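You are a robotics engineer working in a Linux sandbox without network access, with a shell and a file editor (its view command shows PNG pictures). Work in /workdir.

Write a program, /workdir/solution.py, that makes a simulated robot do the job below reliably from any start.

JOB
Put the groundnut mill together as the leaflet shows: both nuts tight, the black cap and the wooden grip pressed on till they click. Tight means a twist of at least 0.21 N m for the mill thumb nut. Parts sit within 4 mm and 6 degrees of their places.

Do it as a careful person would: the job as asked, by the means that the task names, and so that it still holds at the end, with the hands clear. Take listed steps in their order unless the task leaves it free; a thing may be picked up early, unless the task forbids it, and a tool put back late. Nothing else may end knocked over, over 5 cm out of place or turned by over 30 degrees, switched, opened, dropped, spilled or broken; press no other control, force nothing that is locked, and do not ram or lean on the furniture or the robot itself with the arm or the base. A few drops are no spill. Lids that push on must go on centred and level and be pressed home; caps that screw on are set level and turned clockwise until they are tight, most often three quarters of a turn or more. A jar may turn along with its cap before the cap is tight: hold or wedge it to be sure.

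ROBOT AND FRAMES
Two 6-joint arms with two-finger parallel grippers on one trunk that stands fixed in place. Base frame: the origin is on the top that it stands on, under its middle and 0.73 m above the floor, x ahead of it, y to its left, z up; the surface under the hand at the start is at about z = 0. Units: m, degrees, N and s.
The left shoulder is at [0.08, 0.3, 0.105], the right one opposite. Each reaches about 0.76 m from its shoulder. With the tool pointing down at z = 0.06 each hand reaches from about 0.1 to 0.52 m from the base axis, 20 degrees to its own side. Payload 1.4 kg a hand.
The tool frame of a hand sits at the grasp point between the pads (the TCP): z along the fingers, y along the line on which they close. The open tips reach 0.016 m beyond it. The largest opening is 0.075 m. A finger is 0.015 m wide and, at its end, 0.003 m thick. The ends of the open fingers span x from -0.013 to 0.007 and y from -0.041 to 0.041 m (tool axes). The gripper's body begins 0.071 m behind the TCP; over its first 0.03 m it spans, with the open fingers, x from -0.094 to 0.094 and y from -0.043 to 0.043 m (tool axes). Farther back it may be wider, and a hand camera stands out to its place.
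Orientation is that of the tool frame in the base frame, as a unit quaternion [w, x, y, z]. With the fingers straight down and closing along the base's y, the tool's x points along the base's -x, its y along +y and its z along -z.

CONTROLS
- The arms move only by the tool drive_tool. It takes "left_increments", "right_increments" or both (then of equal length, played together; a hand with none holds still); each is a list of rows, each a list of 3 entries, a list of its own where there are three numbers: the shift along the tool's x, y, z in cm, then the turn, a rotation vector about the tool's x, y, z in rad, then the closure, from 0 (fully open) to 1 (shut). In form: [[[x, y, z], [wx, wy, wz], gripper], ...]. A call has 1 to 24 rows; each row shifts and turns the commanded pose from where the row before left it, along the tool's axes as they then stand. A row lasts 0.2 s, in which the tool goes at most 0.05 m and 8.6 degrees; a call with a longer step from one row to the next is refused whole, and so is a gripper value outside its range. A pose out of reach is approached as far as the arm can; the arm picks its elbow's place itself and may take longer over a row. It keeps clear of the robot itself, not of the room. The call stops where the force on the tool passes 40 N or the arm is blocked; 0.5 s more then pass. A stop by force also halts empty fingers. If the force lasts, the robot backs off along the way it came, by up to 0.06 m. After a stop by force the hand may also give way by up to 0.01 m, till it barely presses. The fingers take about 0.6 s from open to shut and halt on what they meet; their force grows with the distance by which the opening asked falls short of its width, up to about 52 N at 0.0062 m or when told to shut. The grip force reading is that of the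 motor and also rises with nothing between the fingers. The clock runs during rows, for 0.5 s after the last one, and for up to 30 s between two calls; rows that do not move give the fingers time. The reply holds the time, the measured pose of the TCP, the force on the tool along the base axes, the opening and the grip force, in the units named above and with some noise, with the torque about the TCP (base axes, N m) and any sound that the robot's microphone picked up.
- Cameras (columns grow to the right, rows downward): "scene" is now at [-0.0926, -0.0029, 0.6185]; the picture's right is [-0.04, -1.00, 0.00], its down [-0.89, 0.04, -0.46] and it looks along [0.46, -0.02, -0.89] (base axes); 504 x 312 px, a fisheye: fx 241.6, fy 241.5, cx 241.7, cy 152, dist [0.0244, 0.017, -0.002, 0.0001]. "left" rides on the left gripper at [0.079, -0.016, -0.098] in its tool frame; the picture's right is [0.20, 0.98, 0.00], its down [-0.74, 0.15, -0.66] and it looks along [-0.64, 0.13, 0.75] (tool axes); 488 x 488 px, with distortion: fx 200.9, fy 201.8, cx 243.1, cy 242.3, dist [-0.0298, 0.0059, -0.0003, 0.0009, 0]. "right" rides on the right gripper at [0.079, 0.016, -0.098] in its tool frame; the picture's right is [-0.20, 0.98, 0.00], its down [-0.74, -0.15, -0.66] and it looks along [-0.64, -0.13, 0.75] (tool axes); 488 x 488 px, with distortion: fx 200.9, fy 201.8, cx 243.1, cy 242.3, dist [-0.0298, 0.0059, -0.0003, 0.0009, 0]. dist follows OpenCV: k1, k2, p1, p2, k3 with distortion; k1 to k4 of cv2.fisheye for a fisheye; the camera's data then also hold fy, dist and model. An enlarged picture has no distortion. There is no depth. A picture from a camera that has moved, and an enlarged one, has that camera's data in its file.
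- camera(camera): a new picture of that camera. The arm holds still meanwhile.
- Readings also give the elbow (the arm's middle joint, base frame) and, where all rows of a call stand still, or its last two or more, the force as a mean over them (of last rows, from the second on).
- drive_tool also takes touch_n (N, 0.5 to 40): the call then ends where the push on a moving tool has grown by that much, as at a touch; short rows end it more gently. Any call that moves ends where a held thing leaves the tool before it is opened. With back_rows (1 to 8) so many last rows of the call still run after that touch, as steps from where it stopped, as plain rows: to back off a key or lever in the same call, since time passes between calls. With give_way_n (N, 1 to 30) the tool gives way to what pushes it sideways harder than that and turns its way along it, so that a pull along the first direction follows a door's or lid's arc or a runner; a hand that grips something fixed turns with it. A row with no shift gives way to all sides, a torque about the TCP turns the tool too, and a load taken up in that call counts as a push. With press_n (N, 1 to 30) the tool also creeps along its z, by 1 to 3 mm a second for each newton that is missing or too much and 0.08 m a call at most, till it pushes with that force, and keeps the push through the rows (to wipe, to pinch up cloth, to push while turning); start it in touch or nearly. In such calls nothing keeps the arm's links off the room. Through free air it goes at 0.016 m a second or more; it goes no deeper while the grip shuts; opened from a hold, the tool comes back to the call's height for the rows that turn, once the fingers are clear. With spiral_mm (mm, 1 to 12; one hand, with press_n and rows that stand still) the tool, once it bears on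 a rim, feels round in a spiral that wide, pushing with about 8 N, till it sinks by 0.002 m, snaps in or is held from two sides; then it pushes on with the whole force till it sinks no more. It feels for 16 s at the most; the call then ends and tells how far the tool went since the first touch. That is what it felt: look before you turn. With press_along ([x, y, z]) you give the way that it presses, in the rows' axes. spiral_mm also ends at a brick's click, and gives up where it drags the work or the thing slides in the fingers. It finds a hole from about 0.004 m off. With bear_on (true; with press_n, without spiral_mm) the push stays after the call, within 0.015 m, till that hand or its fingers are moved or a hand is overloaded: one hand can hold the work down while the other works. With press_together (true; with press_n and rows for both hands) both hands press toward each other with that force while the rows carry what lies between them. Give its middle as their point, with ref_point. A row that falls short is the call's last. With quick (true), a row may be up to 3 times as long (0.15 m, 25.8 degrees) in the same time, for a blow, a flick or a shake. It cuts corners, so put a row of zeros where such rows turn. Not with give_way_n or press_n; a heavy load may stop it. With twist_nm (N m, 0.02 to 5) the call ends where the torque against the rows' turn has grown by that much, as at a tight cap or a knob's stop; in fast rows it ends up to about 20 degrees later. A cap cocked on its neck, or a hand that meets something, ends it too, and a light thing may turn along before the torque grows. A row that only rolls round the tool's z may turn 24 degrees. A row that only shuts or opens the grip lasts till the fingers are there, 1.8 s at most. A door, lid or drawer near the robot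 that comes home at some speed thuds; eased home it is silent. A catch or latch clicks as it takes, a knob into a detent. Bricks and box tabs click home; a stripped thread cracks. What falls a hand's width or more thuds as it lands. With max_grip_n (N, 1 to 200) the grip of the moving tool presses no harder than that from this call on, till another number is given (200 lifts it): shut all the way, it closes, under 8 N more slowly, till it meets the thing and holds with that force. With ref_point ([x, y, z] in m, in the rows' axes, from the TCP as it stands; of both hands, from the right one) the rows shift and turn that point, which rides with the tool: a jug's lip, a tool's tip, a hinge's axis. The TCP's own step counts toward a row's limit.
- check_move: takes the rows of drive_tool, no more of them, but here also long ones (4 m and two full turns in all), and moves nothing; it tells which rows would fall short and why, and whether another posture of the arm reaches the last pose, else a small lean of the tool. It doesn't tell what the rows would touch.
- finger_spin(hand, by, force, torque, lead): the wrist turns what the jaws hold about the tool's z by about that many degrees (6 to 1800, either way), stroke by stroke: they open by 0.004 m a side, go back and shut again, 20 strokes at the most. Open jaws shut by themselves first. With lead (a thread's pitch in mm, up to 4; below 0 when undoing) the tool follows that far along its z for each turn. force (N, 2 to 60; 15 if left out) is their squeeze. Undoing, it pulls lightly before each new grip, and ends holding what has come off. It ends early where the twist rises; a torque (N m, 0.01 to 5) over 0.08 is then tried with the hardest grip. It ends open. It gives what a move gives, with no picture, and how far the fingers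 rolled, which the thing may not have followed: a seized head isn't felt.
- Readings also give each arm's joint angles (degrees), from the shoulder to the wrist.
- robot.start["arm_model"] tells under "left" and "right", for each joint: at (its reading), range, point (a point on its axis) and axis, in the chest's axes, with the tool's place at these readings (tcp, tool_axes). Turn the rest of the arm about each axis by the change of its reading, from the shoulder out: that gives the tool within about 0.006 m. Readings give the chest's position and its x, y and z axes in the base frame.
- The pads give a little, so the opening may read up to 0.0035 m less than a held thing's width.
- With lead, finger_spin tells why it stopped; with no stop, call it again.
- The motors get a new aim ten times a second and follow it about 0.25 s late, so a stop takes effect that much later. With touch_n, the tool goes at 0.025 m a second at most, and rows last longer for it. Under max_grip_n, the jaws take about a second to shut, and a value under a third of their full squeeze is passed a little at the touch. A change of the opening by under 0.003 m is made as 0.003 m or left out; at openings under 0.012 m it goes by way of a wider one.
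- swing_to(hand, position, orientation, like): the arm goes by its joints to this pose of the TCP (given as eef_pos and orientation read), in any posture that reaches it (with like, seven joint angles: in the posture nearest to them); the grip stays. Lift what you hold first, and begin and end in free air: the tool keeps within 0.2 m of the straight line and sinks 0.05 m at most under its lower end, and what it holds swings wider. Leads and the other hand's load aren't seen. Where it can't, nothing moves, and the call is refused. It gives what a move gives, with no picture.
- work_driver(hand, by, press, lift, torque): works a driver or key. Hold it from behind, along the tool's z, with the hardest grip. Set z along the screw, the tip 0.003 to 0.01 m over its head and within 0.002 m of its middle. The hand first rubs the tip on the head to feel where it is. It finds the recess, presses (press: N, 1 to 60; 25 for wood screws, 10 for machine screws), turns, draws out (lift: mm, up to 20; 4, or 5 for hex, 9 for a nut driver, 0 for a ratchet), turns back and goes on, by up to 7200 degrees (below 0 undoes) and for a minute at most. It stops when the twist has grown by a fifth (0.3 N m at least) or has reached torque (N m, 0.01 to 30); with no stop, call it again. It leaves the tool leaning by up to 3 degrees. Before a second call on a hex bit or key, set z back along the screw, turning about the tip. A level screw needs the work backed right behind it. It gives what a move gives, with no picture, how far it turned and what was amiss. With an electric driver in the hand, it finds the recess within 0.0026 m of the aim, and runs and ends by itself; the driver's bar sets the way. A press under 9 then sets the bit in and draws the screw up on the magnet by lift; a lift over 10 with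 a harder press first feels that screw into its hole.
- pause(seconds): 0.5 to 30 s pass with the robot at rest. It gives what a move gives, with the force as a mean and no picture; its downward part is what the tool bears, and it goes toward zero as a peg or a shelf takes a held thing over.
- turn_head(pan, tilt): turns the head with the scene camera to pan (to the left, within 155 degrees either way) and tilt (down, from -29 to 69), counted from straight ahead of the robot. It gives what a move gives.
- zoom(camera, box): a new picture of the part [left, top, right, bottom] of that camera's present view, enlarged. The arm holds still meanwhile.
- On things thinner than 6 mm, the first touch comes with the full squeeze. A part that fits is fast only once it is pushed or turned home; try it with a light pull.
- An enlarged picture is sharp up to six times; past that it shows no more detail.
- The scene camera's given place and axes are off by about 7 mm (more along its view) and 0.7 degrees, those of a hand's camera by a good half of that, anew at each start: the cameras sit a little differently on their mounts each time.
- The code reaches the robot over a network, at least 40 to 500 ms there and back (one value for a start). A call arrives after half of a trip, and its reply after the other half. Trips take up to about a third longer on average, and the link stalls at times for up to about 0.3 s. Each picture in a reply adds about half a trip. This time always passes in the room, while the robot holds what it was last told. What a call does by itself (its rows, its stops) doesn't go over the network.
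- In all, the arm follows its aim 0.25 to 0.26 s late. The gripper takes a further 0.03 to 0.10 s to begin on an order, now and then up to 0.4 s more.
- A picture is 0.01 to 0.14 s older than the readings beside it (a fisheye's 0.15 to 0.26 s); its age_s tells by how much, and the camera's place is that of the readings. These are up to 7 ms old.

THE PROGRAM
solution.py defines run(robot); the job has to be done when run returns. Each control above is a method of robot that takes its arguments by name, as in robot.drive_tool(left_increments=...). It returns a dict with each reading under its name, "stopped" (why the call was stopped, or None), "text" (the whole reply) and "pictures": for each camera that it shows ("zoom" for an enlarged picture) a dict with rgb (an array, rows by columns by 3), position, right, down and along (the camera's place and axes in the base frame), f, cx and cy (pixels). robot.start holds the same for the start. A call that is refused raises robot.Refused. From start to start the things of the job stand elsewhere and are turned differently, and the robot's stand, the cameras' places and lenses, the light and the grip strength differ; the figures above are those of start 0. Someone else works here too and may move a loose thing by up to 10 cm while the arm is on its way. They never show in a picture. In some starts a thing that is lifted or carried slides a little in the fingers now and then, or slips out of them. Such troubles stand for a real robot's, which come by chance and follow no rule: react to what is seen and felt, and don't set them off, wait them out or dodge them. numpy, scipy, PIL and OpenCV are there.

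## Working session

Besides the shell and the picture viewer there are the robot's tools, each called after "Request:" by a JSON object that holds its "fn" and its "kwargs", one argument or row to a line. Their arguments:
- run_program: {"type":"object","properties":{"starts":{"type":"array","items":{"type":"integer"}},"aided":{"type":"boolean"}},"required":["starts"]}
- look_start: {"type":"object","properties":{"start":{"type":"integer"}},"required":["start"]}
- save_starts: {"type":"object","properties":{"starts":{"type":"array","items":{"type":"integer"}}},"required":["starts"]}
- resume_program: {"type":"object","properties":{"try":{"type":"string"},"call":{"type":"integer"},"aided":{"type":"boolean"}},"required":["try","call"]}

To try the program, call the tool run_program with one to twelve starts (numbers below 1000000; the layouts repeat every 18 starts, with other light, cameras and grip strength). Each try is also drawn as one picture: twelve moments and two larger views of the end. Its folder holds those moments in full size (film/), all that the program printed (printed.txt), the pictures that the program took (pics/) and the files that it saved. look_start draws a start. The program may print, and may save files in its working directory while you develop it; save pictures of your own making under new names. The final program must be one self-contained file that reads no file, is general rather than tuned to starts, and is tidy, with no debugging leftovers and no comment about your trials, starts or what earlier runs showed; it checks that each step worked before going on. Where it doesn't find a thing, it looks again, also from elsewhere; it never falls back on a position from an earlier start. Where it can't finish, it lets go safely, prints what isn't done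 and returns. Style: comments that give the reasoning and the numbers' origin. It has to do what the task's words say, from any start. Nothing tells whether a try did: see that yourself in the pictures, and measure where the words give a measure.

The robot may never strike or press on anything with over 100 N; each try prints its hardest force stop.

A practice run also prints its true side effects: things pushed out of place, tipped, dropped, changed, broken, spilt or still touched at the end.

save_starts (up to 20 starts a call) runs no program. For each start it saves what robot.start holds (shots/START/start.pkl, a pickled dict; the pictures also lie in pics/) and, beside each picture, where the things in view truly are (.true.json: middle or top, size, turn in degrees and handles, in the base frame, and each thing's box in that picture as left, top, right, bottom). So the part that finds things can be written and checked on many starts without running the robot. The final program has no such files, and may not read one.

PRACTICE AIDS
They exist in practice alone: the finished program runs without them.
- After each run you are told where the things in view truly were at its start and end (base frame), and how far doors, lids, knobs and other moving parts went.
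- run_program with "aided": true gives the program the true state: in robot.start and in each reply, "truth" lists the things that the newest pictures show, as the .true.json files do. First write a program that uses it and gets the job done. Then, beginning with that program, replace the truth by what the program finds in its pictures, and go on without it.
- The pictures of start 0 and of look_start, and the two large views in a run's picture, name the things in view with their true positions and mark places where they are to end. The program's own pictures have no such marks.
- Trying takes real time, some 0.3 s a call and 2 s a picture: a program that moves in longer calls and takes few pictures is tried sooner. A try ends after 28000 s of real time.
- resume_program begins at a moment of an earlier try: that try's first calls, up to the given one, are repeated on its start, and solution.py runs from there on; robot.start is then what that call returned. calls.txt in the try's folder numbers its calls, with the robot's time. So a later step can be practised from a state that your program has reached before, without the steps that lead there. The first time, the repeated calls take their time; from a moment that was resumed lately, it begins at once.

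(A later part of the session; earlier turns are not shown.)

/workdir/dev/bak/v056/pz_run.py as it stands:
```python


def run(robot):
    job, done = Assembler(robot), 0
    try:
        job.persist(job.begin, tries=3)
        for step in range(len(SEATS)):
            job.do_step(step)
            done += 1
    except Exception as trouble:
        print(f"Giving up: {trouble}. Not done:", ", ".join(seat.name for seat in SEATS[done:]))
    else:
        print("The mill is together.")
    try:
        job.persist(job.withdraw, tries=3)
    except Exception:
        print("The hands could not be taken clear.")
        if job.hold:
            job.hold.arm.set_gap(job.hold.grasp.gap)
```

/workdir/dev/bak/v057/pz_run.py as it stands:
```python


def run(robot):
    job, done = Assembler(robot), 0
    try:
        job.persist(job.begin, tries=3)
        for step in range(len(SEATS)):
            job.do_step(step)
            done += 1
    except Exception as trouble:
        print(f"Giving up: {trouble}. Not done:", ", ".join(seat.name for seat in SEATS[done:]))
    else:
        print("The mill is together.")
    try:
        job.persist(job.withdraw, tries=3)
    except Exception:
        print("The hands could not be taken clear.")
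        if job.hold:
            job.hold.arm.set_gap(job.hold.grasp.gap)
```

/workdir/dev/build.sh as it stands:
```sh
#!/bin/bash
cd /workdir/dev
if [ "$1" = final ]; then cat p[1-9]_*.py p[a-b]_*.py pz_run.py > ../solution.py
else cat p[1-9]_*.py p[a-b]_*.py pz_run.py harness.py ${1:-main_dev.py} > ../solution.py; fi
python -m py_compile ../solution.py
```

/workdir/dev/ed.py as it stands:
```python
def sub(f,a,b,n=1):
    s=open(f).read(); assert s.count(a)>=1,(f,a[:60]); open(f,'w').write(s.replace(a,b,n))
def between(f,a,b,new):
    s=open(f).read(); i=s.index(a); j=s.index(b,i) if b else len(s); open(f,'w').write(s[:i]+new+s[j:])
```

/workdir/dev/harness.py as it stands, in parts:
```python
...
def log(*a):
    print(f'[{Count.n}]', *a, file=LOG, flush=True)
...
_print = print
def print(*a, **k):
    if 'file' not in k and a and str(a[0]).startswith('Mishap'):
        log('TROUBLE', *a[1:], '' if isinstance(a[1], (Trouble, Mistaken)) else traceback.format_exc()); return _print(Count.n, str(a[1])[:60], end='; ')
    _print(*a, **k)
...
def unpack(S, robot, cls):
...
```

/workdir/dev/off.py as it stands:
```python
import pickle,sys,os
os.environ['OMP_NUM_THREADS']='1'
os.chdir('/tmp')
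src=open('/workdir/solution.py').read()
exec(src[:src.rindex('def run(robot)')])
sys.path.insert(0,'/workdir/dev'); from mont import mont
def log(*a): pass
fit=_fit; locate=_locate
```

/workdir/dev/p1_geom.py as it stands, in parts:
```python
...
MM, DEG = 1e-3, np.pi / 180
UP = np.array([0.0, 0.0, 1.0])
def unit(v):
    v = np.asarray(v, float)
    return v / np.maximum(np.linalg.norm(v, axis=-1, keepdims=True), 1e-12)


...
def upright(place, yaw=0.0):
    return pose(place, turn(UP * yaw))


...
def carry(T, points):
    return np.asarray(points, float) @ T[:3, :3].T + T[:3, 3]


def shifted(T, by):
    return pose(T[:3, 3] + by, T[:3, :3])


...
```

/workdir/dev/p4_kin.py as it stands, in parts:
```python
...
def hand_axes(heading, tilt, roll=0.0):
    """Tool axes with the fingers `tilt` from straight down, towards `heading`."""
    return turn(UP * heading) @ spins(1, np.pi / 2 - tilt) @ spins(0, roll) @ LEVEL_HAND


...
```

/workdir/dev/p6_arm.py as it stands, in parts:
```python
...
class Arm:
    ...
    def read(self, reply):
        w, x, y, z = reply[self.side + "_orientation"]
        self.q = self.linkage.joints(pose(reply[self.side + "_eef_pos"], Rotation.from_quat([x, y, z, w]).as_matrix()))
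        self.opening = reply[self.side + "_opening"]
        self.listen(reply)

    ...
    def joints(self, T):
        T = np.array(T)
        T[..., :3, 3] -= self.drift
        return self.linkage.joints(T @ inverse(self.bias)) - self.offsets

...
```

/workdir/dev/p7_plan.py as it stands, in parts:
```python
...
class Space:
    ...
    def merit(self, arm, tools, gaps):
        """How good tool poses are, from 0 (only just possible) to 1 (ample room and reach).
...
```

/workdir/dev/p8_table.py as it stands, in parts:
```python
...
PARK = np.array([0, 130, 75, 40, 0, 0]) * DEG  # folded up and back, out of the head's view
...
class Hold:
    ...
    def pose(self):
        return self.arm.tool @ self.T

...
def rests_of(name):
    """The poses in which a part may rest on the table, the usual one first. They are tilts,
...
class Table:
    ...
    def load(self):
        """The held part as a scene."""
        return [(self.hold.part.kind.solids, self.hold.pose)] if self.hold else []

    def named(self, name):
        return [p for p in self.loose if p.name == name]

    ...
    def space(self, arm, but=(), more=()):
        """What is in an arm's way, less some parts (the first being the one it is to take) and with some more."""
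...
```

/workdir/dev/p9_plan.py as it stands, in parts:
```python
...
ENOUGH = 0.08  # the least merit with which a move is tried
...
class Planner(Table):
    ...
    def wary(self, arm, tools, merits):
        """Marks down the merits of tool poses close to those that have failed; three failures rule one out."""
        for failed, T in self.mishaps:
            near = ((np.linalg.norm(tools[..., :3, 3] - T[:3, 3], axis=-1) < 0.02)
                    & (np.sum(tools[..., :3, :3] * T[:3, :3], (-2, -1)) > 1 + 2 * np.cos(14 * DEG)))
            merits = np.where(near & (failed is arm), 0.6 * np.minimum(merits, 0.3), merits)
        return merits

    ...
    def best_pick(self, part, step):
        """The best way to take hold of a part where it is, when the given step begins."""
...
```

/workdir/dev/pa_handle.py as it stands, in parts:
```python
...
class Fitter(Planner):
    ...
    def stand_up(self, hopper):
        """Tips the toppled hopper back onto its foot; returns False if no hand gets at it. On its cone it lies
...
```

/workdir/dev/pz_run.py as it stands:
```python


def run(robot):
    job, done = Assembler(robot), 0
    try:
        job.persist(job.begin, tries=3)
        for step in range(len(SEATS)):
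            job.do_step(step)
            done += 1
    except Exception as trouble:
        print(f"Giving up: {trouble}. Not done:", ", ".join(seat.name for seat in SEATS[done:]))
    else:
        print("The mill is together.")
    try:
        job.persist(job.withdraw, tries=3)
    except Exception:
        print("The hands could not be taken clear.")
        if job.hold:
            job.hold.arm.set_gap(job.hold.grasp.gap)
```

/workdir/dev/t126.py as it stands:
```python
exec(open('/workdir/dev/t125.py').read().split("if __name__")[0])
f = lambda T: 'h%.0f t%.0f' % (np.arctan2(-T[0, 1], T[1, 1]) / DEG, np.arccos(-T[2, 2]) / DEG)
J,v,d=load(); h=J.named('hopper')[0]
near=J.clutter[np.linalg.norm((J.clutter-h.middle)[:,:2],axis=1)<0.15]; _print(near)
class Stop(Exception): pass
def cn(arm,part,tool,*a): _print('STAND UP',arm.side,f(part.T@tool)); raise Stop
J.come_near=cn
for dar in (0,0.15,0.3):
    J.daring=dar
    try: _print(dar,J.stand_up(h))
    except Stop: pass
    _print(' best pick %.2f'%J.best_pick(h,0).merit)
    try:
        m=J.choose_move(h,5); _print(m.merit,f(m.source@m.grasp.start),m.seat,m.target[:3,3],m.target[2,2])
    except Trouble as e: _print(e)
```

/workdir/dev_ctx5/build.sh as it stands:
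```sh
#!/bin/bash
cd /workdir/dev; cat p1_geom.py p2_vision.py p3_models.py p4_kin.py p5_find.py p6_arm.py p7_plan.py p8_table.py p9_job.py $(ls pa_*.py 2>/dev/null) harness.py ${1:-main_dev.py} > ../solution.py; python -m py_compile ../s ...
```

```bash
cd /workdir/dev; cat > /tmp/e.py <<'EOF'
from ed import *
between('pa_handle.py','    def stand_up(self, hopper):','        if merits.max() < ENOUGH:','''    def stand_up(self, hopper):
        """Tips the toppled hopper back onto its foot; returns False if no hand gets at it. On its cone it lies only
        10 degrees past its balance, which it passes once the top of its rim is drawn back by 16 mm or pressed
        down by 6. A hand that is tilted far does the second, and so gets under the rail on the wall."""
        axis = hopper.T[:3, 2]
        rim = carry(hopper.T, [0, 0, 0.046]) + 0.0493 * unit(UP - axis[2] * axis)
        tips = rim + np.array([[25, 45], [25, -12], [-28, -12], [-28, 25]]) * MM @ [unit(axis * [1, 1, 0]), UP]
        headings, tilts = np.mgrid[0:360:15, 0:51:10].reshape(2, -1)
        tools = np.array([[pose(tip, hand_axes(heading * DEG, tilt * DEG)) @ pose((0, 0, -0.016)) for tip in tips]
                          for heading, tilt in zip(headings, tilts)])
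        merits = np.array([self.wary(arm, tools[:, 1], self.space(arm, [hopper]).merit(arm, tools, 0.01).min(1))
                           - 0.1 * np.abs(np.nan_to_num(arm.joints(tools[:, 1]))[:, 4:]).sum(1) for arm in self.arms])
        merits = np.where(tilts > 30, np.minimum(merits, 0.2 + 0.1 * merits), merits)
''')
EOF
PYTHONPATH=. python /tmp/e.py && ./build.sh; python t126.py; cat > t127.py <<'EOF'
exec(open('/workdir/dev/off.py').read())
import multiprocessing as mp
class R: pass
class Stop(Exception): pass
def job(n):
    J=unpack(pickle.load(open(f'/workdir/runs/057_start{n}/state_5.pkl','rb')),R(),Assembler)
    for arm in J.arms: arm.q=PARK.copy()
    h=J.named('hopper')[0]; home=h.middle; rng=np.random.default_rng(n); out=[]
    def cn(arm,part,tool,*a): out.append('%s%.0f'%(arm.side[0],np.arccos(-(part.T@tool)[2,2])/DEG)); raise Stop
    J.come_near=cn
    for k in range(16):
        a=k*2*np.pi/16; T=upright((0,0,0),a)@rests_of('hopper')[1]
        at=home+0.04*unit(T[:3,2]*[1,1,0])+rng.normal(0,0.025,3); at[1]=min(at[1],J.left_edge-0.02)
        h.T=shifted(T,(at-carry(T,h.kind.middle))*[1,1,0])
        for J.daring in (0,0.15,0.3):
            try: J.stand_up(h)
            except Stop: out[-1]+='!'*int(J.daring/0.14); break
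        else:
            J.daring=0; out.append('NO(%.0f,%.0f a%.0f pick %.1f)'%(at[0]*1000,at[1]*1000,np.arctan2(T[1,2],T[0,2])/DEG,J.best_pick(h,0).merit))
    _print(n,np.round(home[:2]*1000),' '.join(out),flush=True)
mp.Pool(2).map(job,range(132,144),1)
EOF
timeout 300 python t127.py
```

```text
[[0.22 0.57 0.  ]]
STAND UP left h90 t40
 best pick -6.07
no arm can bring the hopper from where it lies
STAND UP left h90 t40
 best pick -5.92
no arm can bring the hopper from where it lies
STAND UP left h90 t40
 best pick -5.77
no arm can bring the hopper from where it lies
132 [221. 228.] l10 l10 l10 r30 l10 r50 r50 l10 r50 r50 r40 r40 r50 r50 l10 l10
133 [260. 298.] l10 l10 l10 l10 l30 l10 l0!! l10 l10 l10 l10 l10 r50 l10 l10 r50
134 [223. 273.] l10 l0 l0 l10 r50 l10 l10 l10 r50 r50 r50 r50 r50 r50 l10 l10
135 [263. 270.] l10 l0 l10 l10 l0 l20 l10 l10 l10 l10 l10 l10 l10 l10 l10 l10
137 [176. 197.] r30 r30 r30 l0 r30 r30 r30 r30 r50 r40 r30 r30 r30 r30 r30 r30
136 [151. 474.] l0! l10 l20 l10 l10 l10 l20 l10 l20 l10 l10 l10 l10 l10 l10 l10
138 [222. 307.] r50 r50 l0 l0 l10 l10 l10 l10 l0! l10!! l10 l10 r50 l10 r50 l10
139 [297. 347.] l10 l10 l10 l20 l10 l10 l10 l10 l10 l20 l10 l10 l10 l10 l10 l10
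141 [239. 297.] l10 l10 l10 l10 l10 l10 l10 l10 l10 r50 l10 r50 r50 r50 r50 l10
140 [224. 496.] l20 l10 l10 l20 l20 l20 l20 l20 l30 l20 l30 l10 l20 l10 l10 l30
143 [298. 304.] l10 l30 l10 l10 l10 l10 l10 l50 l30 l30 l20 l10 l10 l10 l10 l10
142 [205. 494.] l10 l10 l20 l10 l10 l10 l30 l30 l20 l20 l20 l20 l20 l10 l20 l10
```

```bash
cd /workdir/dev; cat > /tmp/t.py <<'EOF'
import re,glob,numpy as np
np.set_printoptions(precision=1,suppress=True,linewidth=200)
for f in sorted(glob.glob('/workdir/runs/05[4-7]*/log.txt')):
    crank=None; rows=[]; peg=None; head=''; n=0; hyaw=None
    for l in open(f):
        if 'HANDLE' in l and not rows:
            m=re.findall(r'\[([^\]]*)\]',l); crank=np.array(m[3].split(','),float) if len(m)>3 else None; hyaw=float(m[2].split()[2]); tyaw=l.split('yaw')[-1].split()[0]
        if 'TAKE grip' in l and 'SEAT' in l: head=l.split('TAKE grip')[1].split()[0][0]+' '+' '.join(l.split('->')[1].split()[:4])
        if 'see_peg crank' in l: d=np.array(re.findall(r'\[([^\]]*)\]',l)[1].split(),float)
        if 'PEG' in l:
            m=re.findall(r'\[([^\]]*)\]',l); peg=np.array(m[1].split(),float); sp=np.array(m[2].split(','),float) if len(m)>2 else None
        if 'OBS grip' in l and peg is not None and crank is not None and sp is not None and last.count('PEG'):
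            m=re.findall(r'\[([^\]]*)\]',l); obs=np.array(m[1].split(),float); 
            if len(m)<4: continue
            g=np.array(m[3].split(','),float); pin=2*crank[:2]-sp[:2]
            n+=1
            if g[2]>254: rows.append(np.r_[(obs[:2]-[0,-94])-(g[:2]-pin),d[:2],peg[:2]])
        last=l
    if rows: print(f[14:26],head,'n',n,'err',np.median(rows,0)[:2],'fit d',np.median(rows,0)[2:4],'peg',np.median(rows,0)[4:],'yaw',hyaw,tyaw)
EOF
python /tmp/t.py
```

```text
055_start120 r head 29 tilt 58 n 6 err [-3.9  0.5] fit d [-0.5 -0.1] peg [-0.2 -0. ] yaw -0.07 -89
055_start123 r head -10 tilt 90 n 3 err [-3.5  3.4] fit d [-0.3 -0.7] peg [ 2.6 -0.7] yaw 0.87 -88
055_start125 r head 10 tilt 82 n 8 err [0.8 3.1] fit d [-1.2 -0.2] peg [ 0.7 -0.5] yaw -1.13 -91
055_start126 r head 159 tilt 58 n 3 err [-0.9  2. ] fit d [ 0.3 -0.5] peg [-3.   0.4] yaw -2.73 -92
055_start127 r head 19 tilt 82 n 5 err [1.2 1.4] fit d [-1.4 -1. ] peg [ 1.1 -0.4] yaw 0.24 -89
056_start200 l head -20 tilt 106 n 7 err [-2.7  1.5] fit d [ 0.3 -0.1] peg [1.8 0. ] yaw 0.14 -89
056_start201 r head 30 tilt 106 n 5 err [-0.6  1.9] fit d [-0.2  0.1] peg [1.4 0.1] yaw 0.62 -89
056_start203 r head 30 tilt 58 n 4 err [0.  0.1] fit d [-1.6 -1. ] peg [-1.9 -1.5] yaw -2.52 -92
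056_start205 r head -14 tilt 90 n 7 err [12.5  4.3] fit d [ 0.1 -0.8] peg [ 2.8 -1. ] yaw -0.15 -84
056_start207 r head 11 tilt 82 n 3 err [2.4 2.7] fit d [-1.1 -0.7] peg [-2.3 -1.1] yaw -2.8 -92
056_start208 l head -140 tilt 66 n 4 err [1.2 1.2] fit d [-1.3 -0.9] peg [ 0.6 -0.1] yaw 0.04 -89
056_start210 r head 61 tilt 58 n 4 err [1.9 0.7] fit d [-1.3 -0.4] peg [ 0.7 -1.4] yaw -0.69 -90
056_start211 l head -20 tilt 98 n 4 err [-3.1  0.7] fit d [ 0.1 -0.2] peg [ 1.3 -0.6] yaw 0.39 -91
057_start132 r head 10 tilt 82 n 5 err [2.9 0.9] fit d [-2.8  0.7] peg [-1.1 -0.2] yaw 0.02 -89
057_start133 r head -10 tilt 90 n 6 err [-0.8  2.2] fit d [-0.1 -0.2] peg [ 2.7 -0.6] yaw -0.64 -90
057_start134 r head 159 tilt 66 n 4 err [-3.   2.1] fit d [0.1 0.1] peg [ 3.1 -0.3] yaw 0.95 -89
057_start135 r head -0 tilt 82 n 6 err [-0.3  3. ] fit d [-1.9 -1.2] peg [-7.3 -0.8] yaw -4.64 -94
057_start136 r head 50 tilt 90 n 5 err [-0.7  0.1] fit d [-1.6  1.1] peg [-0.2 -0.2] yaw -2.41 -91
057_start137 r head 10 tilt 58 n 4 err [-2.5  2.8] fit d [-0.4 -0.5] peg [ 2.4 -0.1] yaw -1.06 -90
057_start138 r head -10 tilt 58 n 3 err [-2.9  1.4] fit d [-1.4 -0.7] peg [ 1.6 -1.5] yaw -0.63 -90
057_start139 r head 50 tilt 58 n 4 err [0.5 1.1] fit d [-1.  -1.1] peg [0.5 0.3] yaw -1.85 -90
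057_start141 r head -1 tilt 90 n 3 err [-2.6  2.8] fit d [-1.  -0.8] peg [ 3.1 -0.8] yaw 1.25 -88
057_start142 l head 20 tilt 90 n 13 err [2.1 2.2] fit d [-1.9 -0.9] peg [-3.7 -2.5] yaw -1.83 -91
057_start143 r head 0 tilt 74 n 3 err [-0.1  0.5] fit d [-1.4 -1.1] peg [-1.9 -1.5] yaw -2.23 -91
```

```bash
cd /workdir/dev; ls; cat build.sh; wc -l p*.py
```

```text
bak
build.sh
chain.py
dbg.py
e1.py
e10.py
e11.py
e12.py
e13.py
e14.py
e15.py
e2.py
e3.py
e4.py
e5.py
e6.py
e7.py
e8.py
e9.py
ed.py
err.pkl
exp2.py
exp3.py
expA.py
expB.py
expC.py
explib.py
harness.py
kin0.py
layouts.pkl
layouts_old.pkl
lg
log005.pkl
log006.pkl
main_dev.py
main_drop.py
main_probe.py
main_x.py
models0.py
mont.py
off.py
p1_geom.py
p2_vision.py
p3_models.py
p4_kin.py
p5_find.py
p6_arm.py
p7_plan.py
p8_table.py
p9_plan.py
pa_handle.py
pb_job.py
pf.py
pfit.py
pic
plan17.py
plan_crank.py
plan_hop.py
plan_top.py
probe1.pkl
pz_run.py
s1.py
s10.py
s11.py
s12.py
s2.py
s3.py
s4.py
s5.py
s6.py
s7.py
s8.py
s9.py
slips
stats.py
t1.py
t10.py
t100.py
t101.py
t11.py
t117.py
t118.py
t119.py
t12.py
t120.py
t121.py
t122.py
t123.py
t124.py
t125.py
t126.py
t127.py
t13.py
t2.py
t20.py
t21.py
t22.py
t23.py
t24.py
t25.py
t3.py
t30.py
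t31.py
t32.py
t33.py
t34.py
t35.py
t36.py
t4.py
t40.py
t41.py
t42.py
t43.py
t44.py
t5.py
t50.py
t51.py
t52.py
t53.py
t54.py
t55.py
t56.py
t57.py
t58.py
t59.py
t6.py
t60.py
t61.py
t62.py
t63.py
t7.py
t70.py
t71.py
t72.py
t73.py
t74.py
t75.py
t76.py
t77.py
t78.py
t79.py
t8.py
t80.py
t81.py
t82.py
t83.py
t84.py
t85.py
t86.py
t87.py
t88.py
t89.py
t9.py
t90.py
t91.py
t92.py
t93.py
t94.py
t95.py
t96.py
t97.py
vw.py
#!/bin/bash
cd /workdir/dev
if [ "$1" = final ]; then cat p[1-9]_*.py p[a-b]_*.py pz_run.py > ../solution.py
else cat p[1-9]_*.py p[a-b]_*.py pz_run.py harness.py ${1:-main_dev.py} > ../solution.py; fi
python -m py_compile ../solution.py
   276 p1_geom.py
   184 p2_vision.py
    96 p3_models.py
    85 p4_kin.py
   137 p5_find.py
   223 p6_arm.py
   271 p7_plan.py
   496 p8_table.py
   230 p9_plan.py
   395 pa_handle.py
   406 pb_job.py
     8 pf.py
    45 pfit.py
    77 plan17.py
    23 plan_crank.py
    31 plan_hop.py
    23 plan_top.py
    19 pz_run.py
  3025 total
```

```bash
cd /workdir/dev; cat pb_job.py
```

```text
# ----------------------------------------------------------------------------
# The job: the leaflet's steps, with the nuts, the crank, the cap and the grip.
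# ----------------------------------------------------------------------------
PITCH = 1.25 * MM  # of the M8 studs
SWIVEL = 7 * DEG  # a row's turn
ON_PIN = pose((PIN * MM, 0, 15.3 * MM))  # where the grip rests on the crank until it is pressed


class Assembler(Fitter):
    def begin(self):
        """Folds the arms away, sets the hands' cameras right and surveys the table."""
        for arm in self.arms:
            self.travel(arm, pose([0.33, arm.tool[1, 3], 0.3], hand_axes(0, 50 * DEG)))
            self.park(arm)
            arm.find_mount()
        self.robot.turn_head(pan=8, tilt=54)
        self.head = View(self.robot.camera(camera="scene")["pictures"]["scene"])
        self.survey()
        self.centre_frame()

    def persist(self, action, *details, tries=6):
        """Tries an action until it works."""
        for attempt in range(tries):
            try:
                if attempt:
                    self.recover()
                return action(*details)
            except Exception as trouble:  # a refused call or a fit gone astray is met in the same way
                print("Mishap:", trouble)
                if attempt == tries - 1:
                    raise

    def recover(self):
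        """Gets the hands free after a mishap. A part that has slipped out
        on its peg has slid down it; any other will have to be looked for."""
        if self.hold and self.hold.empty and self.hold.threaded:
            self.let_go(self.move)
        elif self.hold and self.hold.empty:
            self.hold.part.T = self.hold.pose
            self.forget(self.hold.part)
            self.hold = None
        self.back_off()
        if self.blind > 1:  # the stand may have been moved far
            self.blind = 0
            self.survey()
        elif self.stand is not None:
            self.stand_has_moved(self.mill_view())

    def withdraw(self):
        """Leaves the hands empty and clear of the mill."""
        self.recover()
        if self.hold:
            self.set_aside(self.move.source)
        for arm in self.arms:
            self.park(arm)

    def do_step(self, step):
        seat, self.daring = SEATS[step], 0.0
        self.persist(self.fetch_early)
        self.persist(self.put_on, step, tries=14)
        if seat.name == "spindle" and any(self.missing(later.name) for later in SEATS[step + 1:]):
            self.persist(self.survey)  # in its holder it may have hidden something
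        if seat.name == "nut":
            self.persist(self.tighten, self.fitted[step], tries=3)
        if seat.name == "collar":
            self.persist(self.see_hexagon, tries=3)
        if step >= CAP:
            self.persist(self.secure, step, tries=5)

    def fetch_early(self):
        if self.hold:
            self.resume_move()
        for name in {part.name for part in self.lost} - {"holder"}:  # before the growing mill hides it
            if self.missing(name) > 0:
                self.look_for(name)
        for part, self.move in iter(self.early_move, None):
            self.failures = 0
            self.take(part, self.move)
            self.resume_move()

    def put_on(self, step):
        self.bring(step)
        self.check_seated(step)

    def bring(self, step):
        """Brings a part to its seat, by way of the table if no one grasp serves at both ends."""
        name = SEATS[step].name
        while len(self.fitted) == step:
            if self.hold:
                self.resume_move()
                continue
            if name == "grip":
                self.turn_crank(4 * DEG)
            if not self.named(name) and not self.look_for(name):
                raise Trouble(f"the {name} does not show")
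            part = self.named(name)[0]
            if name == "hopper" and part.toppled and self.stand_up(part):
                continue
            self.move, self.failures = self.choose_move(part, step), 0
            self.take(part, self.move)

    def resume_move(self):
        """Ends the move of the held part, planned anew from how it now sits in the fingers.
        If it cannot get to its seat so, or that keeps failing, it is set down to be taken anew."""
        hold, move, self.failures = self.hold, self.move, self.failures + 1
        if not move.seat:
            return self.set_aside(*[move.target, move.source][self.failures > 2:])
        (merit,), (move.target,), (move.twist,) = self.seat_merits(
            self.space(hold.arm), hold.arm, move.seat, [hold.grasp.as_held(hold.T)])
        if hold.part.name != "spindle" and (merit < -0.1 or self.failures > 2):
            return self.set_aside(move.source)
        if self.failures > 5:  # a last resort for the spindle, which will topple
            self.set_aside(move.source)
            return self.forget(hold.part)
        with self.noting_mishap(hold.arm, hold.tool_for(move.at(move.seat.top + 12 * MM, move.twist))):
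            self.start_on(move)
            self.send_home(move)

    def send_home(self, move):
        seat = move.seat
        if seat.name == "crank":
            self.engage(move)
        elif not self.lower(move.at(seat.release)):
            raise Trouble(f"the {seat.name} binds on its way down")
        if seat.name == "cap":
            self.press()
        self.let_go(move)

    def check_seated(self, step):
        part, seat = self.fitted[step], SEATS[step]
        arm = self.arm_out()
        if step == GRIP:  # it may have turned the crank
            self.vantage(arm, 0.02)
            self.see_handle(arm)
        rise = self.rise_of(arm, part, part.fall + 0.006)
        if rise is None:
            self.forget(self.fitted.pop())
            raise Trouble(f"the {seat.name} is not on the mill")
        if rise > (11 if seat.name == "nut" else 4) * MM:  # a nut rests 7.5 mm up, where its thread begins
            self.reseat(step, rise)
            raise Trouble(f"the {seat.name} had stuck {rise / MM:.0f} mm above its place")

    def arm_out(self):
        """The arm that is out; one is brought out if both are parked."""
        arm = min(self.arms, key=is_parked)
        if is_parked(arm) or arm.at_mill is None:
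            self.bring_out(arm)
        return arm

    def reseat(self, step, rise=0.0):
        """Takes hold of a part that is on its peg but not home, and sends it home."""
        part, seat = self.fitted[step], SEATS[step]
        home, part.T = part.T, shifted(part.T, rise * UP)
        move = self.best_pick(part, 0)
        move.seat = seat
        try:
            if move.merit < ENOUGH:
                raise Trouble(f"no hand gets at the {seat.name} on the mill")
            self.take_hold(part, move)
            self.hold.threaded = True
            self.observe()
            self.send_home(move)
        finally:
            if self.hold:
                self.let_go(move)
            part.T = home

    # ---- the nuts

    def widest_swivel(self, nut):
        """The arm and the tool poses, a row apart and clockwise, with which the nut
        can be turned farthest in one stroke. No arm can point straight down this high
        up, so the tilted hand swivels round the stud, where finger_spin would roll it."""
        best = None, []
        for arm in self.arms:
            space = self.space(arm, [nut])
            ahead = np.arctan2(*(nut.T[:2, 3] - arm.linkage.base[:2])[::-1])
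            spun = np.array([upright(nut.T[:3, 3], ahead + a) for a in np.arange(17, -18, -1) * SWIVEL])
            for tilt in (30, 24, 18, 12):
                tools = spun @ Grasp((0, 0, 13), 0, tilt, 29.2, depth=10).tool  # the tips pass 4 mm over the bridge
                able = space.merit(arm, lifted(tools, [0, 8 * MM, 35 * MM]), 0.044).min(1) > 0.15
                runs = np.split(np.arange(len(tools)), np.flatnonzero(np.diff(able)) + 1)
                run = max((run for run in runs if able[run[0]]), key=len, default=[])[:19]
                if len(run) > len(best[1]):
                    best = arm, tools[run]
        if len(best[1]) < 8:
            raise Trouble("no arm has room to turn the nut")
        return best

    def tighten(self, nut):
        """Screws a nut down, stroke by stroke, and then twists it tight."""
        arm, tools = self.widest_swivel(nut)
        self.bring_out(arm)
        rise, at, gap = self.rise_of(arm, nut, 8 * MM) or 0.0, len(tools) // 2, 0.044
        self.travel(arm, shifted(tools[at], (rise + 0.03) * UP), gap)
        for above in (0.012, 0.0):
            self.get_bearings(arm)
            arm.settle(shifted(tools[at], (rise + above) * UP))
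        self.get_bearings(arm)
        sag, firm, turned = arm.sag, 0, 0.0
        while firm < 3:
            if turned > 2 * np.pi * 10:  # six turns take it down
                raise Trouble("the nut does not get tight")
            path = lifted(tools, [rise])[:, 0]
            arm.through([*lifted(path[at:0:-1], [2 * MM])[:, 0], path[0]], gap=gap, sag=sag)
            arm.settle(path[0], within=1.5 * MM)
            sag = arm.sag
            if firm:
                # The arm overruns a stop and then pulls the nut back, so the last twists are slow.
                path = [turned_about(path[0], -a * UP, nut.T[:3, 3]) for a in np.arange(0, 45, 2) * DEG]
            stopped = arm.through(path[1:], gap=0, twist_nm=0.45 if firm else 0.25)
            if arm.opening < 0.024:
                raise Trouble("the fingers have missed the nut")
            angle = -turn_of(arm.tool @ inverse(tools[0]))[2]
            at, turned = int(np.clip(round(angle / SWIVEL), 0, len(tools) - 1)), turned + max(angle, SWIVEL)
            rise = max(rise - PITCH * angle / (2 * np.pi), 0)
            # It is tight when two slow twists running are stopped, the second almost at once, or else five.
            firm = 0 if not stopped else firm + (1 if firm < 2 or angle < 12 * DEG else 0.25)
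        arm.set_gap(gap)
        arm.withdraw(0.04 * UP)
        if (self.rise_of(arm, nut, 8 * MM) or 0.0) > 3 * MM:
            raise Trouble("the nut is hard to turn before it is down")

    # ---- the crank

    def see_hexagon(self):
        """Measures how the spindle's hexagon is turned."""
        arm, spindle = self.arm_out(), self.fitted[SPINDLE]
        view = arm.look(around(carry(spindle.T, [[0, 0, 0.175]]), 0.016))
        others = self.scene(spindle) + [arm.hand()]
        fits = [fit([view], spindle.kind.solids[1:], upright(spindle.T[:3, 3], yaw), others,
                    (1.5 * MM, np.array([0.2, 0.2, 4]) * DEG), reach=1.5 * MM) for yaw in np.arange(0, 60, 5) * DEG]
        spindle.T = upright(spindle.T[:3, 3], yaw_of(max(fits, key=lambda f: f[1])[0]))

    def engage(self, move):
        """Lowers the crank over the hexagon, feeling for it to either side if it does not go at once."""
        hold, arm = self.hold, move.arm
        for twist in np.array([0, 8, -8, 16, -16, 24, -24]) * DEG:
            if twist:
                arm.line(hold.tool_for(move.at(TIP * MM - 7 * MM, twist)))
                self.observe()
            if self.lower(move.at(move.seat.release, twist), tries=1):
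                move.target = upright(move.target[:3, 3], yaw_of(hold.pose))
                return
            arm.nudge(hold.point(), 6 * MM * UP)
        raise Trouble("the crank does not go over the hexagon")

    @property
    def astray(self):
        """How far the crank is turned from its place. Where its pin is tells that best."""
        pin = carry(inverse(self.stand) @ self.fitted[CRANK].T, [PIN * MM, 0, 0.035])
        return np.arctan2(-pin[1], -pin[0])

    def see_handle(self, arm):
        """Measures how the crank, with its grip if that is on, is turned and droops. Returns its pose."""
        crank, grips = self.fitted[CRANK], self.fitted[GRIP:]
        handle = crank.kind.solids + [Placed(grip.kind.solids, ON_PIN) for grip in grips]
        self.get_bearings(arm)
        for turns in ((0, -6, 6), range(-180, 180, 8)):
            starts = [crank.T] + [self.stand @ upright((0, 0, 0), self.astray + a * DEG) @ DROOPING for a in turns]
            view = arm.look(around(np.vstack([carry(T, hull_of(handle[2:])) for T in starts]), 0.012))
            T, support = max((locate(view, handle, start, self.scene(crank, *grips) + [arm.hand()],
                                     (2 * MM, np.array([1, 1, 3]) * DEG), 6 * MM, np.zeros(3))
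                              for start in starts), key=lambda f: f[1])
            if support > 0.38:
                crank.T = T
                for grip in grips:
                    grip.T = T @ ON_PIN
                return T
        raise Trouble("the crank does not show")

    def best_fork(self, height, width):
        """The arm and the tool poses that lead the crank's end farthest towards its place, with the
        fingers at `height` on either side of it. They need not turn with it within 50 degrees."""
        crank, best = self.fitted[CRANK], (0, None, None)
        # It trails the fingers by its play, so they go that much farther.
        yaws = yaw_of(crank.T) - np.linspace(0, self.astray + np.sign(self.astray) * 1.2 / PIN,
                                             int(abs(self.astray) / (4 * DEG)) + 2)
        ends = [carry(turned_about(crank.T, (yaw - yaws[0]) * UP, crank.T[:3, 3]), [PIN * MM, 0, height * MM]) for yaw in yaws]
        for arm in self.arms:
            space = self.space(arm, [crank] + self.fitted[GRIP:])
            for heading, tilt in np.ndindex(24, 5):
                fork = Grasp((0, 0, 0), 15 * heading, 22 + 8 * tilt, width, floor=-12)
                tools, square = np.array([shifted(fork.tool, end) for end in ends]), np.abs(np.cos(yaws - 15 * heading * DEG))
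                merits = np.where(square > 0.64, space.merit(arm, lifted(tools, [0, 0.03]), fork.gap).min(1), 0)
                merits[0] = self.wary(arm, tools[0], merits[0])
                count = np.argmin(np.r_[merits, 0] > ENOUGH)
                if count > 1:
                    worth = count - fork.cost + 0.1 * (not is_parked(arm)) + 0.4 * (
                        merits[:count].min() + square[count - 1] + self.stand_in_view(arm, tools[0]))
                    best = max(best, (worth, arm, tools[:count]), key=lambda b: b[0])
        if best[1] is None:
            raise Trouble("no hand gets at the crank's end")
        return best[1:]

    def turn_crank(self, within):
        """Turns the crank to its place. Its pin, or the grip's bulge, rides loosely between
        the fingers: squeezed, it would make the crank a lever that prises off the cap."""
        height, width = (57, 28.8) if self.fitted[GRIP:] else (32, 8)
        for attempt in range(7):
            arm = self.arm_out()
            self.vantage(arm, 0.02)
            self.see_handle(arm)
            if abs(self.astray) < within + 0.3 * DEG * attempt:
                return
            arm, tools = self.best_fork(height, width)
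            with self.noting_mishap(arm, tools[0]):
                self.bring_out(arm)
                self.travel(arm, shifted(tools[0], 0.035 * UP), (width + 22) * MM)
                for above in (0.018, 0.0, 0.0):
                    self.get_bearings(arm)
                    arm.settle(shifted(tools[0], above * UP))
            stopped = arm.through(tools[:-1], gap=(width + 2.5) * MM, touch_n=20)
            for _ in range(3):  # the wrist overshoots by some millimetres, so the last of the way goes in nudges
                stopped = stopped or arm.nudge(np.zeros(3), 0.75 * (tools[-1] - arm.tool)[:3, 3], 2)
            hub = self.fitted[CRANK].T[:3, 3]
            turned = swing(*((T[:3, 3] - hub) * [1, 1, 0] for T in (tools[0], arm.tool)))
            for part in [self.fitted[CRANK]] + self.fitted[GRIP:]:
                part.T = turned_about(part.T, turned, hub)
            arm.set_gap((width + 22) * MM)
            arm.withdraw(0.035 * UP)
        raise Trouble("the crank does not stay in its place")

    # ---- the cap and the grip

    @property
    def cap_is_home(self):
        """It snaps as it goes on, and pops if it comes off."""
        return [sound for sound in self.sounds if sound in ("snap", "pop")][-1:] == ["snap"]

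    def secure(self, step):
        """Sees to it that the cap has clicked, and in the last step that the grip has too."""
        if step == GRIP and "grip" not in self.sounds:
            self.squeeze()
        for _ in range(3):
            if step == GRIP:
                self.turn_crank(1.3 * DEG)  # 2 mm at the grip
            if self.cap_is_home:
                return
            self.reseat(CAP)
        raise Trouble("the cap does not click")

    def press(self):
        """Presses the held cap down until it snaps home, and takes the force off again.
        The arm stops itself at 40 N; a steeper rise carries it a little past that."""
        arm, point, relaxed = self.hold.arm, self.hold.point(), self.hold.arm.aim
        for pace in (1, 2, 3):
            for _ in range(15 // pace):
                if arm.nudge(point, -2 * MM * pace * UP, 2, force=3.5 * pace) or self.cap_is_home:
                    break
            arm.send(np.linspace(arm.aim, relaxed, 5))
            if self.cap_is_home:
                return
            self.observe()

    def best_clamp(self):
        """The arm, and the tool's pose on the crank, with one open finger under the crank's end and the
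        other over the grip. Coming along the crank is best: a chance touch then does not turn it."""
        crank = self.fitted[CRANK]
        clamps = [Grasp((PIN, 0, 35.6), 180 + h, 90, 71, depth=10, slant=s, cost=abs(h) / 100)
                  for h in range(-80, 81, 10) for s in (-90, 90)]
        tools = np.array([[crank.T @ c.tool @ pose((0, 0, -back)) for back in (0.008, 0.03, 0.06)] for c in clamps])
        merits = np.array([self.space(arm, [crank, self.fitted[GRIP]]).merit(arm, tools, WIDEST).min(1)
                           for arm in self.arms])
        if merits.max() < ENOUGH:
            raise Trouble("no hand gets round the crank and its grip")
        merits = np.where(merits >= ENOUGH, np.minimum(merits, 0.4) - [c.cost for c in clamps], -np.inf)
        arm, clamp = np.unravel_index(np.argmax(merits), merits.shape)
        return self.arms[arm], clamps[clamp].tool

    def squeeze(self):
        """Presses the grip home between the jaws. Pushing down on it instead would make
        the crank a lever that prises off the cap. The two just fit into the open jaws."""
        self.turn_crank(10 * DEG)
        arm, clamp = self.best_clamp()
        tips = np.array([3, 0, 16]) * MM
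        self.bring_out(arm)
        self.travel(arm, self.fitted[CRANK].T @ clamp @ pose((0, 0, -0.06)), WIDEST)
        for back in (0.04, 0.028):
            arm.settle(self.see_handle(arm) @ clamp @ pose((0, 0, -back)), tips)
        for _ in range(12):
            miss, forward = carry(self.see_handle(arm) @ clamp, tips) - carry(arm.tool, tips), arm.tool[:3, 2]
            ahead = miss @ forward
            if length(miss) < 2.5 * MM:
                break
            # With under 2 mm to spare above and below, the jaws go on only while they are at the right height.
            going = min(ahead, 10 * MM) if abs(miss @ arm.tool[:3, 1]) < 1.2 * MM or ahead < 12 * MM else 0
            arm.nudge(tips, miss + (going - ahead) * forward, 2)
        else:
            raise Trouble("the jaws do not get round the crank and its grip")
        arm.nudge(tips, 2 * MM * UP)  # the crank has play upwards, but none downwards
        heard = len(self.sounds)
        for _ in range(3):
            if "snap" not in self.sounds[heard:]:
                arm.set_gap(WIDEST)
                arm.set_gap(0)
        # The first snap was the cap's. The last is the grip's, even if it came as that was put on.
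        for later in [i for i, sound in enumerate(self.sounds) if sound == "snap"][1:][-1:]:
            self.sounds[later] = "grip"
        arm.set_gap(WIDEST)
        arm.nudge(tips, -1.5 * MM * UP)
        arm.nudge(tips, -0.045 * arm.tool[:3, 2], 6)
        if "grip" not in self.sounds:
            raise Trouble("the grip does not click")
```

```bash
cd /workdir/dev; ls /workdir/ | head -30; ls /workdir/tries 2>/dev/null | tail -15; cat lg; cat pz_run.py; cat main_x.py; cat harness.py | head -80
```

```text
__pycache__
dev
dev_ctx5
pics
runs
shots
solution.py
start0
#!/bin/bash
# lg RUN [from] [to] [grep -v pattern]
d=$(ls -d /workdir/runs/$1* | head -1)
awk -F'[][]' -v a=${2:-0} -v b=${3:-99999} '$2+0>=a && $2+0<=b' $d/log.txt | grep -Ev "${4:-  drive|get_bearings|see_hold|travel|   sag}" | sed 's/  */ /g' | cut -c1-${W:-170}


def run(robot):
    job, done = Assembler(robot), 0
    try:
        job.persist(job.begin, tries=3)
        for step in range(len(SEATS)):
            job.do_step(step)
            done += 1
    except Exception as trouble:
        print(f"Giving up: {trouble}. Not done:", ", ".join(seat.name for seat in SEATS[done:]))
    else:
        print("The mill is together.")
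    try:
        job.persist(job.withdraw, tries=3)
    except Exception:
        print("The hands could not be taken clear.")
        if job.hold:
            job.hold.arm.set_gap(job.hold.grasp.gap)
import glob
def run(robot):
    robot = Spy(robot)
    try:
        # the saved state whose call has this time
        now = robot.start['time_s']; found = []
        for d in sorted(glob.glob('/workdir/runs/04[1-9]_*') + glob.glob('/workdir/runs/05*')):
            if not os.path.exists(d + '/calls.txt') or not os.path.exists(d + '/log.txt'): continue
            times = {int(l.split()[0]): float(l.split()[1]) for l in open(d + '/calls.txt') if l.split()[0].isdigit()}
            for l in open(d + '/log.txt'):
                if '#### saved' in l:
                    n = int(l[1:l.index(']')])
                    if n in times and abs(times[n] - now) < 3:
                        S = pickle.load(open(f"{d}/state_{l.split()[3]}.pkl", 'rb')); k = Linkage.__new__(Linkage); k.__dict__.update(S['links'][0])
                        err = sum(length(Linkage.tool(type('L', (Linkage,), {'__init__': lambda s, d: s.__dict__.update(d)})(L), a['q'])[:3, 3] - robot.start[a['side'] + '_eef_pos']) for L, a in zip(S['links'], S['arms']))
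                        found.append((err, f"{d}/state_{l.split()[3]}.pkl"))
        path = min(found)[1]; print(path[14:], end=' ')
        job = resume(robot, path, Assembler)
        for step in range(len(job.fitted), int(os.environ.get('LAST', 13))):
            job.do_step(step); save(job, step + 1)
        for arm in job.arms: job.park(arm)
        print('DONE')
    except Exception:
        log(traceback.format_exc()); print('FAILED', traceback.format_exc()[-300:])


# ======================= development harness (not in the final file)
import pickle, time, os, sys, traceback
np.set_printoptions(linewidth=200, suppress=True, precision=2)
LOG = open('log.txt', 'w')
def log(*a):
    print(f'[{Count.n}]', *a, file=LOG, flush=True)
class Count:
    n = 0
    last = -1
    arm = None
    truth = []
NAMES = {'bowl': 'paste bowl', 'spindle': 'mill spindle', 'worm': 'feed worm', 'hopper': 'mill hopper', 'bridge': 'bridge bar', 'collar': 'spacer collar', 'crank': 'mill crank', 'nut': 'mill thumb nut', 'cap': 'spindle cap', 'grip': 'crank grip', 'lower burr': 'lower burr', 'upper burr': 'upper burr'}
def true(name):
    return ' '.join(f"{[round(c * 1000) for c in t['centre']]} yaw {t['yaw']:.0f} tilt {t['tilt']}" for t in Count.truth if t['name'] == NAMES[name])
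class Spy:
    def __init__(s, r): s.r = r; s.start = r.start; s.Refused = r.Refused
    def __getattr__(s, k):
        f = getattr(s.r, k)
        def g(**kw):
            out = f(**kw); Count.n += 1
            if out.get('truth'):
                tr = out['truth']; Count.truth = tr['things'] if isinstance(tr, dict) else tr
            if k == 'zoom' and 'heard' in out['text']: log('   zoom heard', out['text'].partition('heard:')[2].partition('\n')[0])
            if k == 'drive_tool':
                h = 'left' if 'left_increments' in kw else 'right'
                extra = [l for l in out['text'].split('\n') if not l.startswith(('stops so far', 'left_', 'right_', 'time_s', 'chest', 'head pan', 'left joints', 'right joints'))]
                log('   drive', h[0], len(kw[h + '_increments']), {a: b for a, b in kw.items() if 'incr' not in a} or '', np.array(out[h + '_eef_pos']) * 1000,
                    'F', np.round(out[h + '_wrist_force']).astype(int), 'M', np.array(out[h + '_wrist_torque']), 'o %.1f' % (out[h + '_opening'] * 1000), 'g %.0f' % out[h + '_grip_force'], (out['stopped'] or '').split(';')[0][15:], ' '.join(extra).split('stopped in row')[0][:200])
            return out
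        return g
def overlay(view, scene, others=()):
    im = view.rgb.copy()
    for i, (s, T) in enumerate(scene):
        p, a = visible_edges(view, s, T, [x for j, x in enumerate(scene) if j != i] + list(others), 7)
        for u in (view.project(p) if len(p) else []): cv2.circle(im, tuple(np.round(u * 16).astype(int)), 12, (0, 255, 0), -1, cv2.LINE_AA, 4)
    return im
DUMP = open('views.pkl', 'wb')
def report(who, view, solids, T, sup, P, others, pivot):
    m = hull_of(solids).mean(0) if pivot is None else pivot
    name = next((k for k, v in KINDS.items() if v.solids is solids), 'stand' if solids[0] is STAND[0] else 'peg')
    log('   ', who, name, 'sup %.2f' % sup, 'd', (carry(T, m) - carry(P, m)) * 1000, 'r', turn_of(T @ inverse(P)) / DEG)
    cv2.imwrite(f'f{Count.n:04d}_{who}_{name.replace(" ", "")}.jpg', overlay(view, [(solids, T)], others)[..., ::-1])
    nm = lambda s: next((k for k, v in KINDS.items() if v.solids is s), None) or ('stand' if s[0] is STAND[0] else 'spindle' if len(s) < 3 else (abs(s[1].top[0, 1]) + 0.0006) * 2)
    pickle.dump(dict(n=Count.n, who=who, name=name, png=cv2.imencode('.png', view.rgb)[1], focal=view.focal, centre=view.centre, eye=view.eye, T=T, sup=sup, P=P, arm=Count.arm,
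                     others=[(nm(s), X) for s, X in others], truth=Count.truth), DUMP); DUMP.flush()
def caller():
    who = sys._getframe(2)
    while who.f_code.co_name.startswith('<'): who = who.f_back
    return who.f_code.co_name
_fit = fit
def fit(views, solids, T, others=(), spread=(5 * MM, 3 * DEG), prior=None, reach=4 * MM, pivot=None):
    out = _fit(views, solids, T, others, spread, prior, reach, pivot)
    if caller() not in ('judged', 'find_stand', 'locate', 'get_bearings', 'rise_of', 'see_hexagon'):
        report(caller(), views[0], solids, out[0], out[1], T if prior is None else prior, others, pivot)
    return out
_locate = locate
def locate(view, solids, T, others, spread, reach, pivot=None, wide=False):
    out = _locate(view, solids, T, others, spread, reach, pivot, wide)
    report(caller(), view, solids, out[0], out[1], T, others, pivot); return out
_travel = Table.travel
def travel(s, arm, goal, gap=None):
    t = time.time(); _travel(s, arm, goal, gap); log('travel', arm.side, 'q', np.round(arm.q / DEG), 't %.1f' % (time.time() - t))
Table.travel = travel
def wrap_method(cls, name, after):
    f = getattr(cls, name)
    def g(s, *a, **k):
        out = f(s, *a, **k); after(s, out, *a); return out
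    setattr(cls, name, g)
def _obs(s, T, *a):
    p = s.hold.part
    log('  OBS', p.name, (T[:3, 3] - s.stand[:3, 3]) * 1000, 'lean', T[:2, 2] / DEG, 'yaw %.1f' % (yaw_of(T) / DEG), 'TRUE', true(p.name))
wrap_method(Fitter, 'observe', _obs)
_take = Fitter.take_hold
def take(s, part, m):
    T = m.source @ m.grasp.start; Z = m.target @ m.grasp.tool
    f = lambda T: 'head %.0f tilt %.0f' % (np.arctan2(-T[0, 1], T[1, 1]) / DEG, np.arccos(-T[2, 2]) / DEG)
    log('=== TAKE', part.name, m.arm.side, 'merit %.2f' % m.merit, 'at', part.middle * 1000, f(T), '->', f(Z), 'pt', m.grasp.point * 1000, 'twist %.0f' % (m.twist / DEG), 'skew %.0f' % (length(turn_of(inverse(m.grasp.start) @ m.grasp.tool)) / DEG), 'SEAT' if m.seat else m.target[:2, 3] * 1000); return _take(s, part, m)
Fitter.take_hold = take
```

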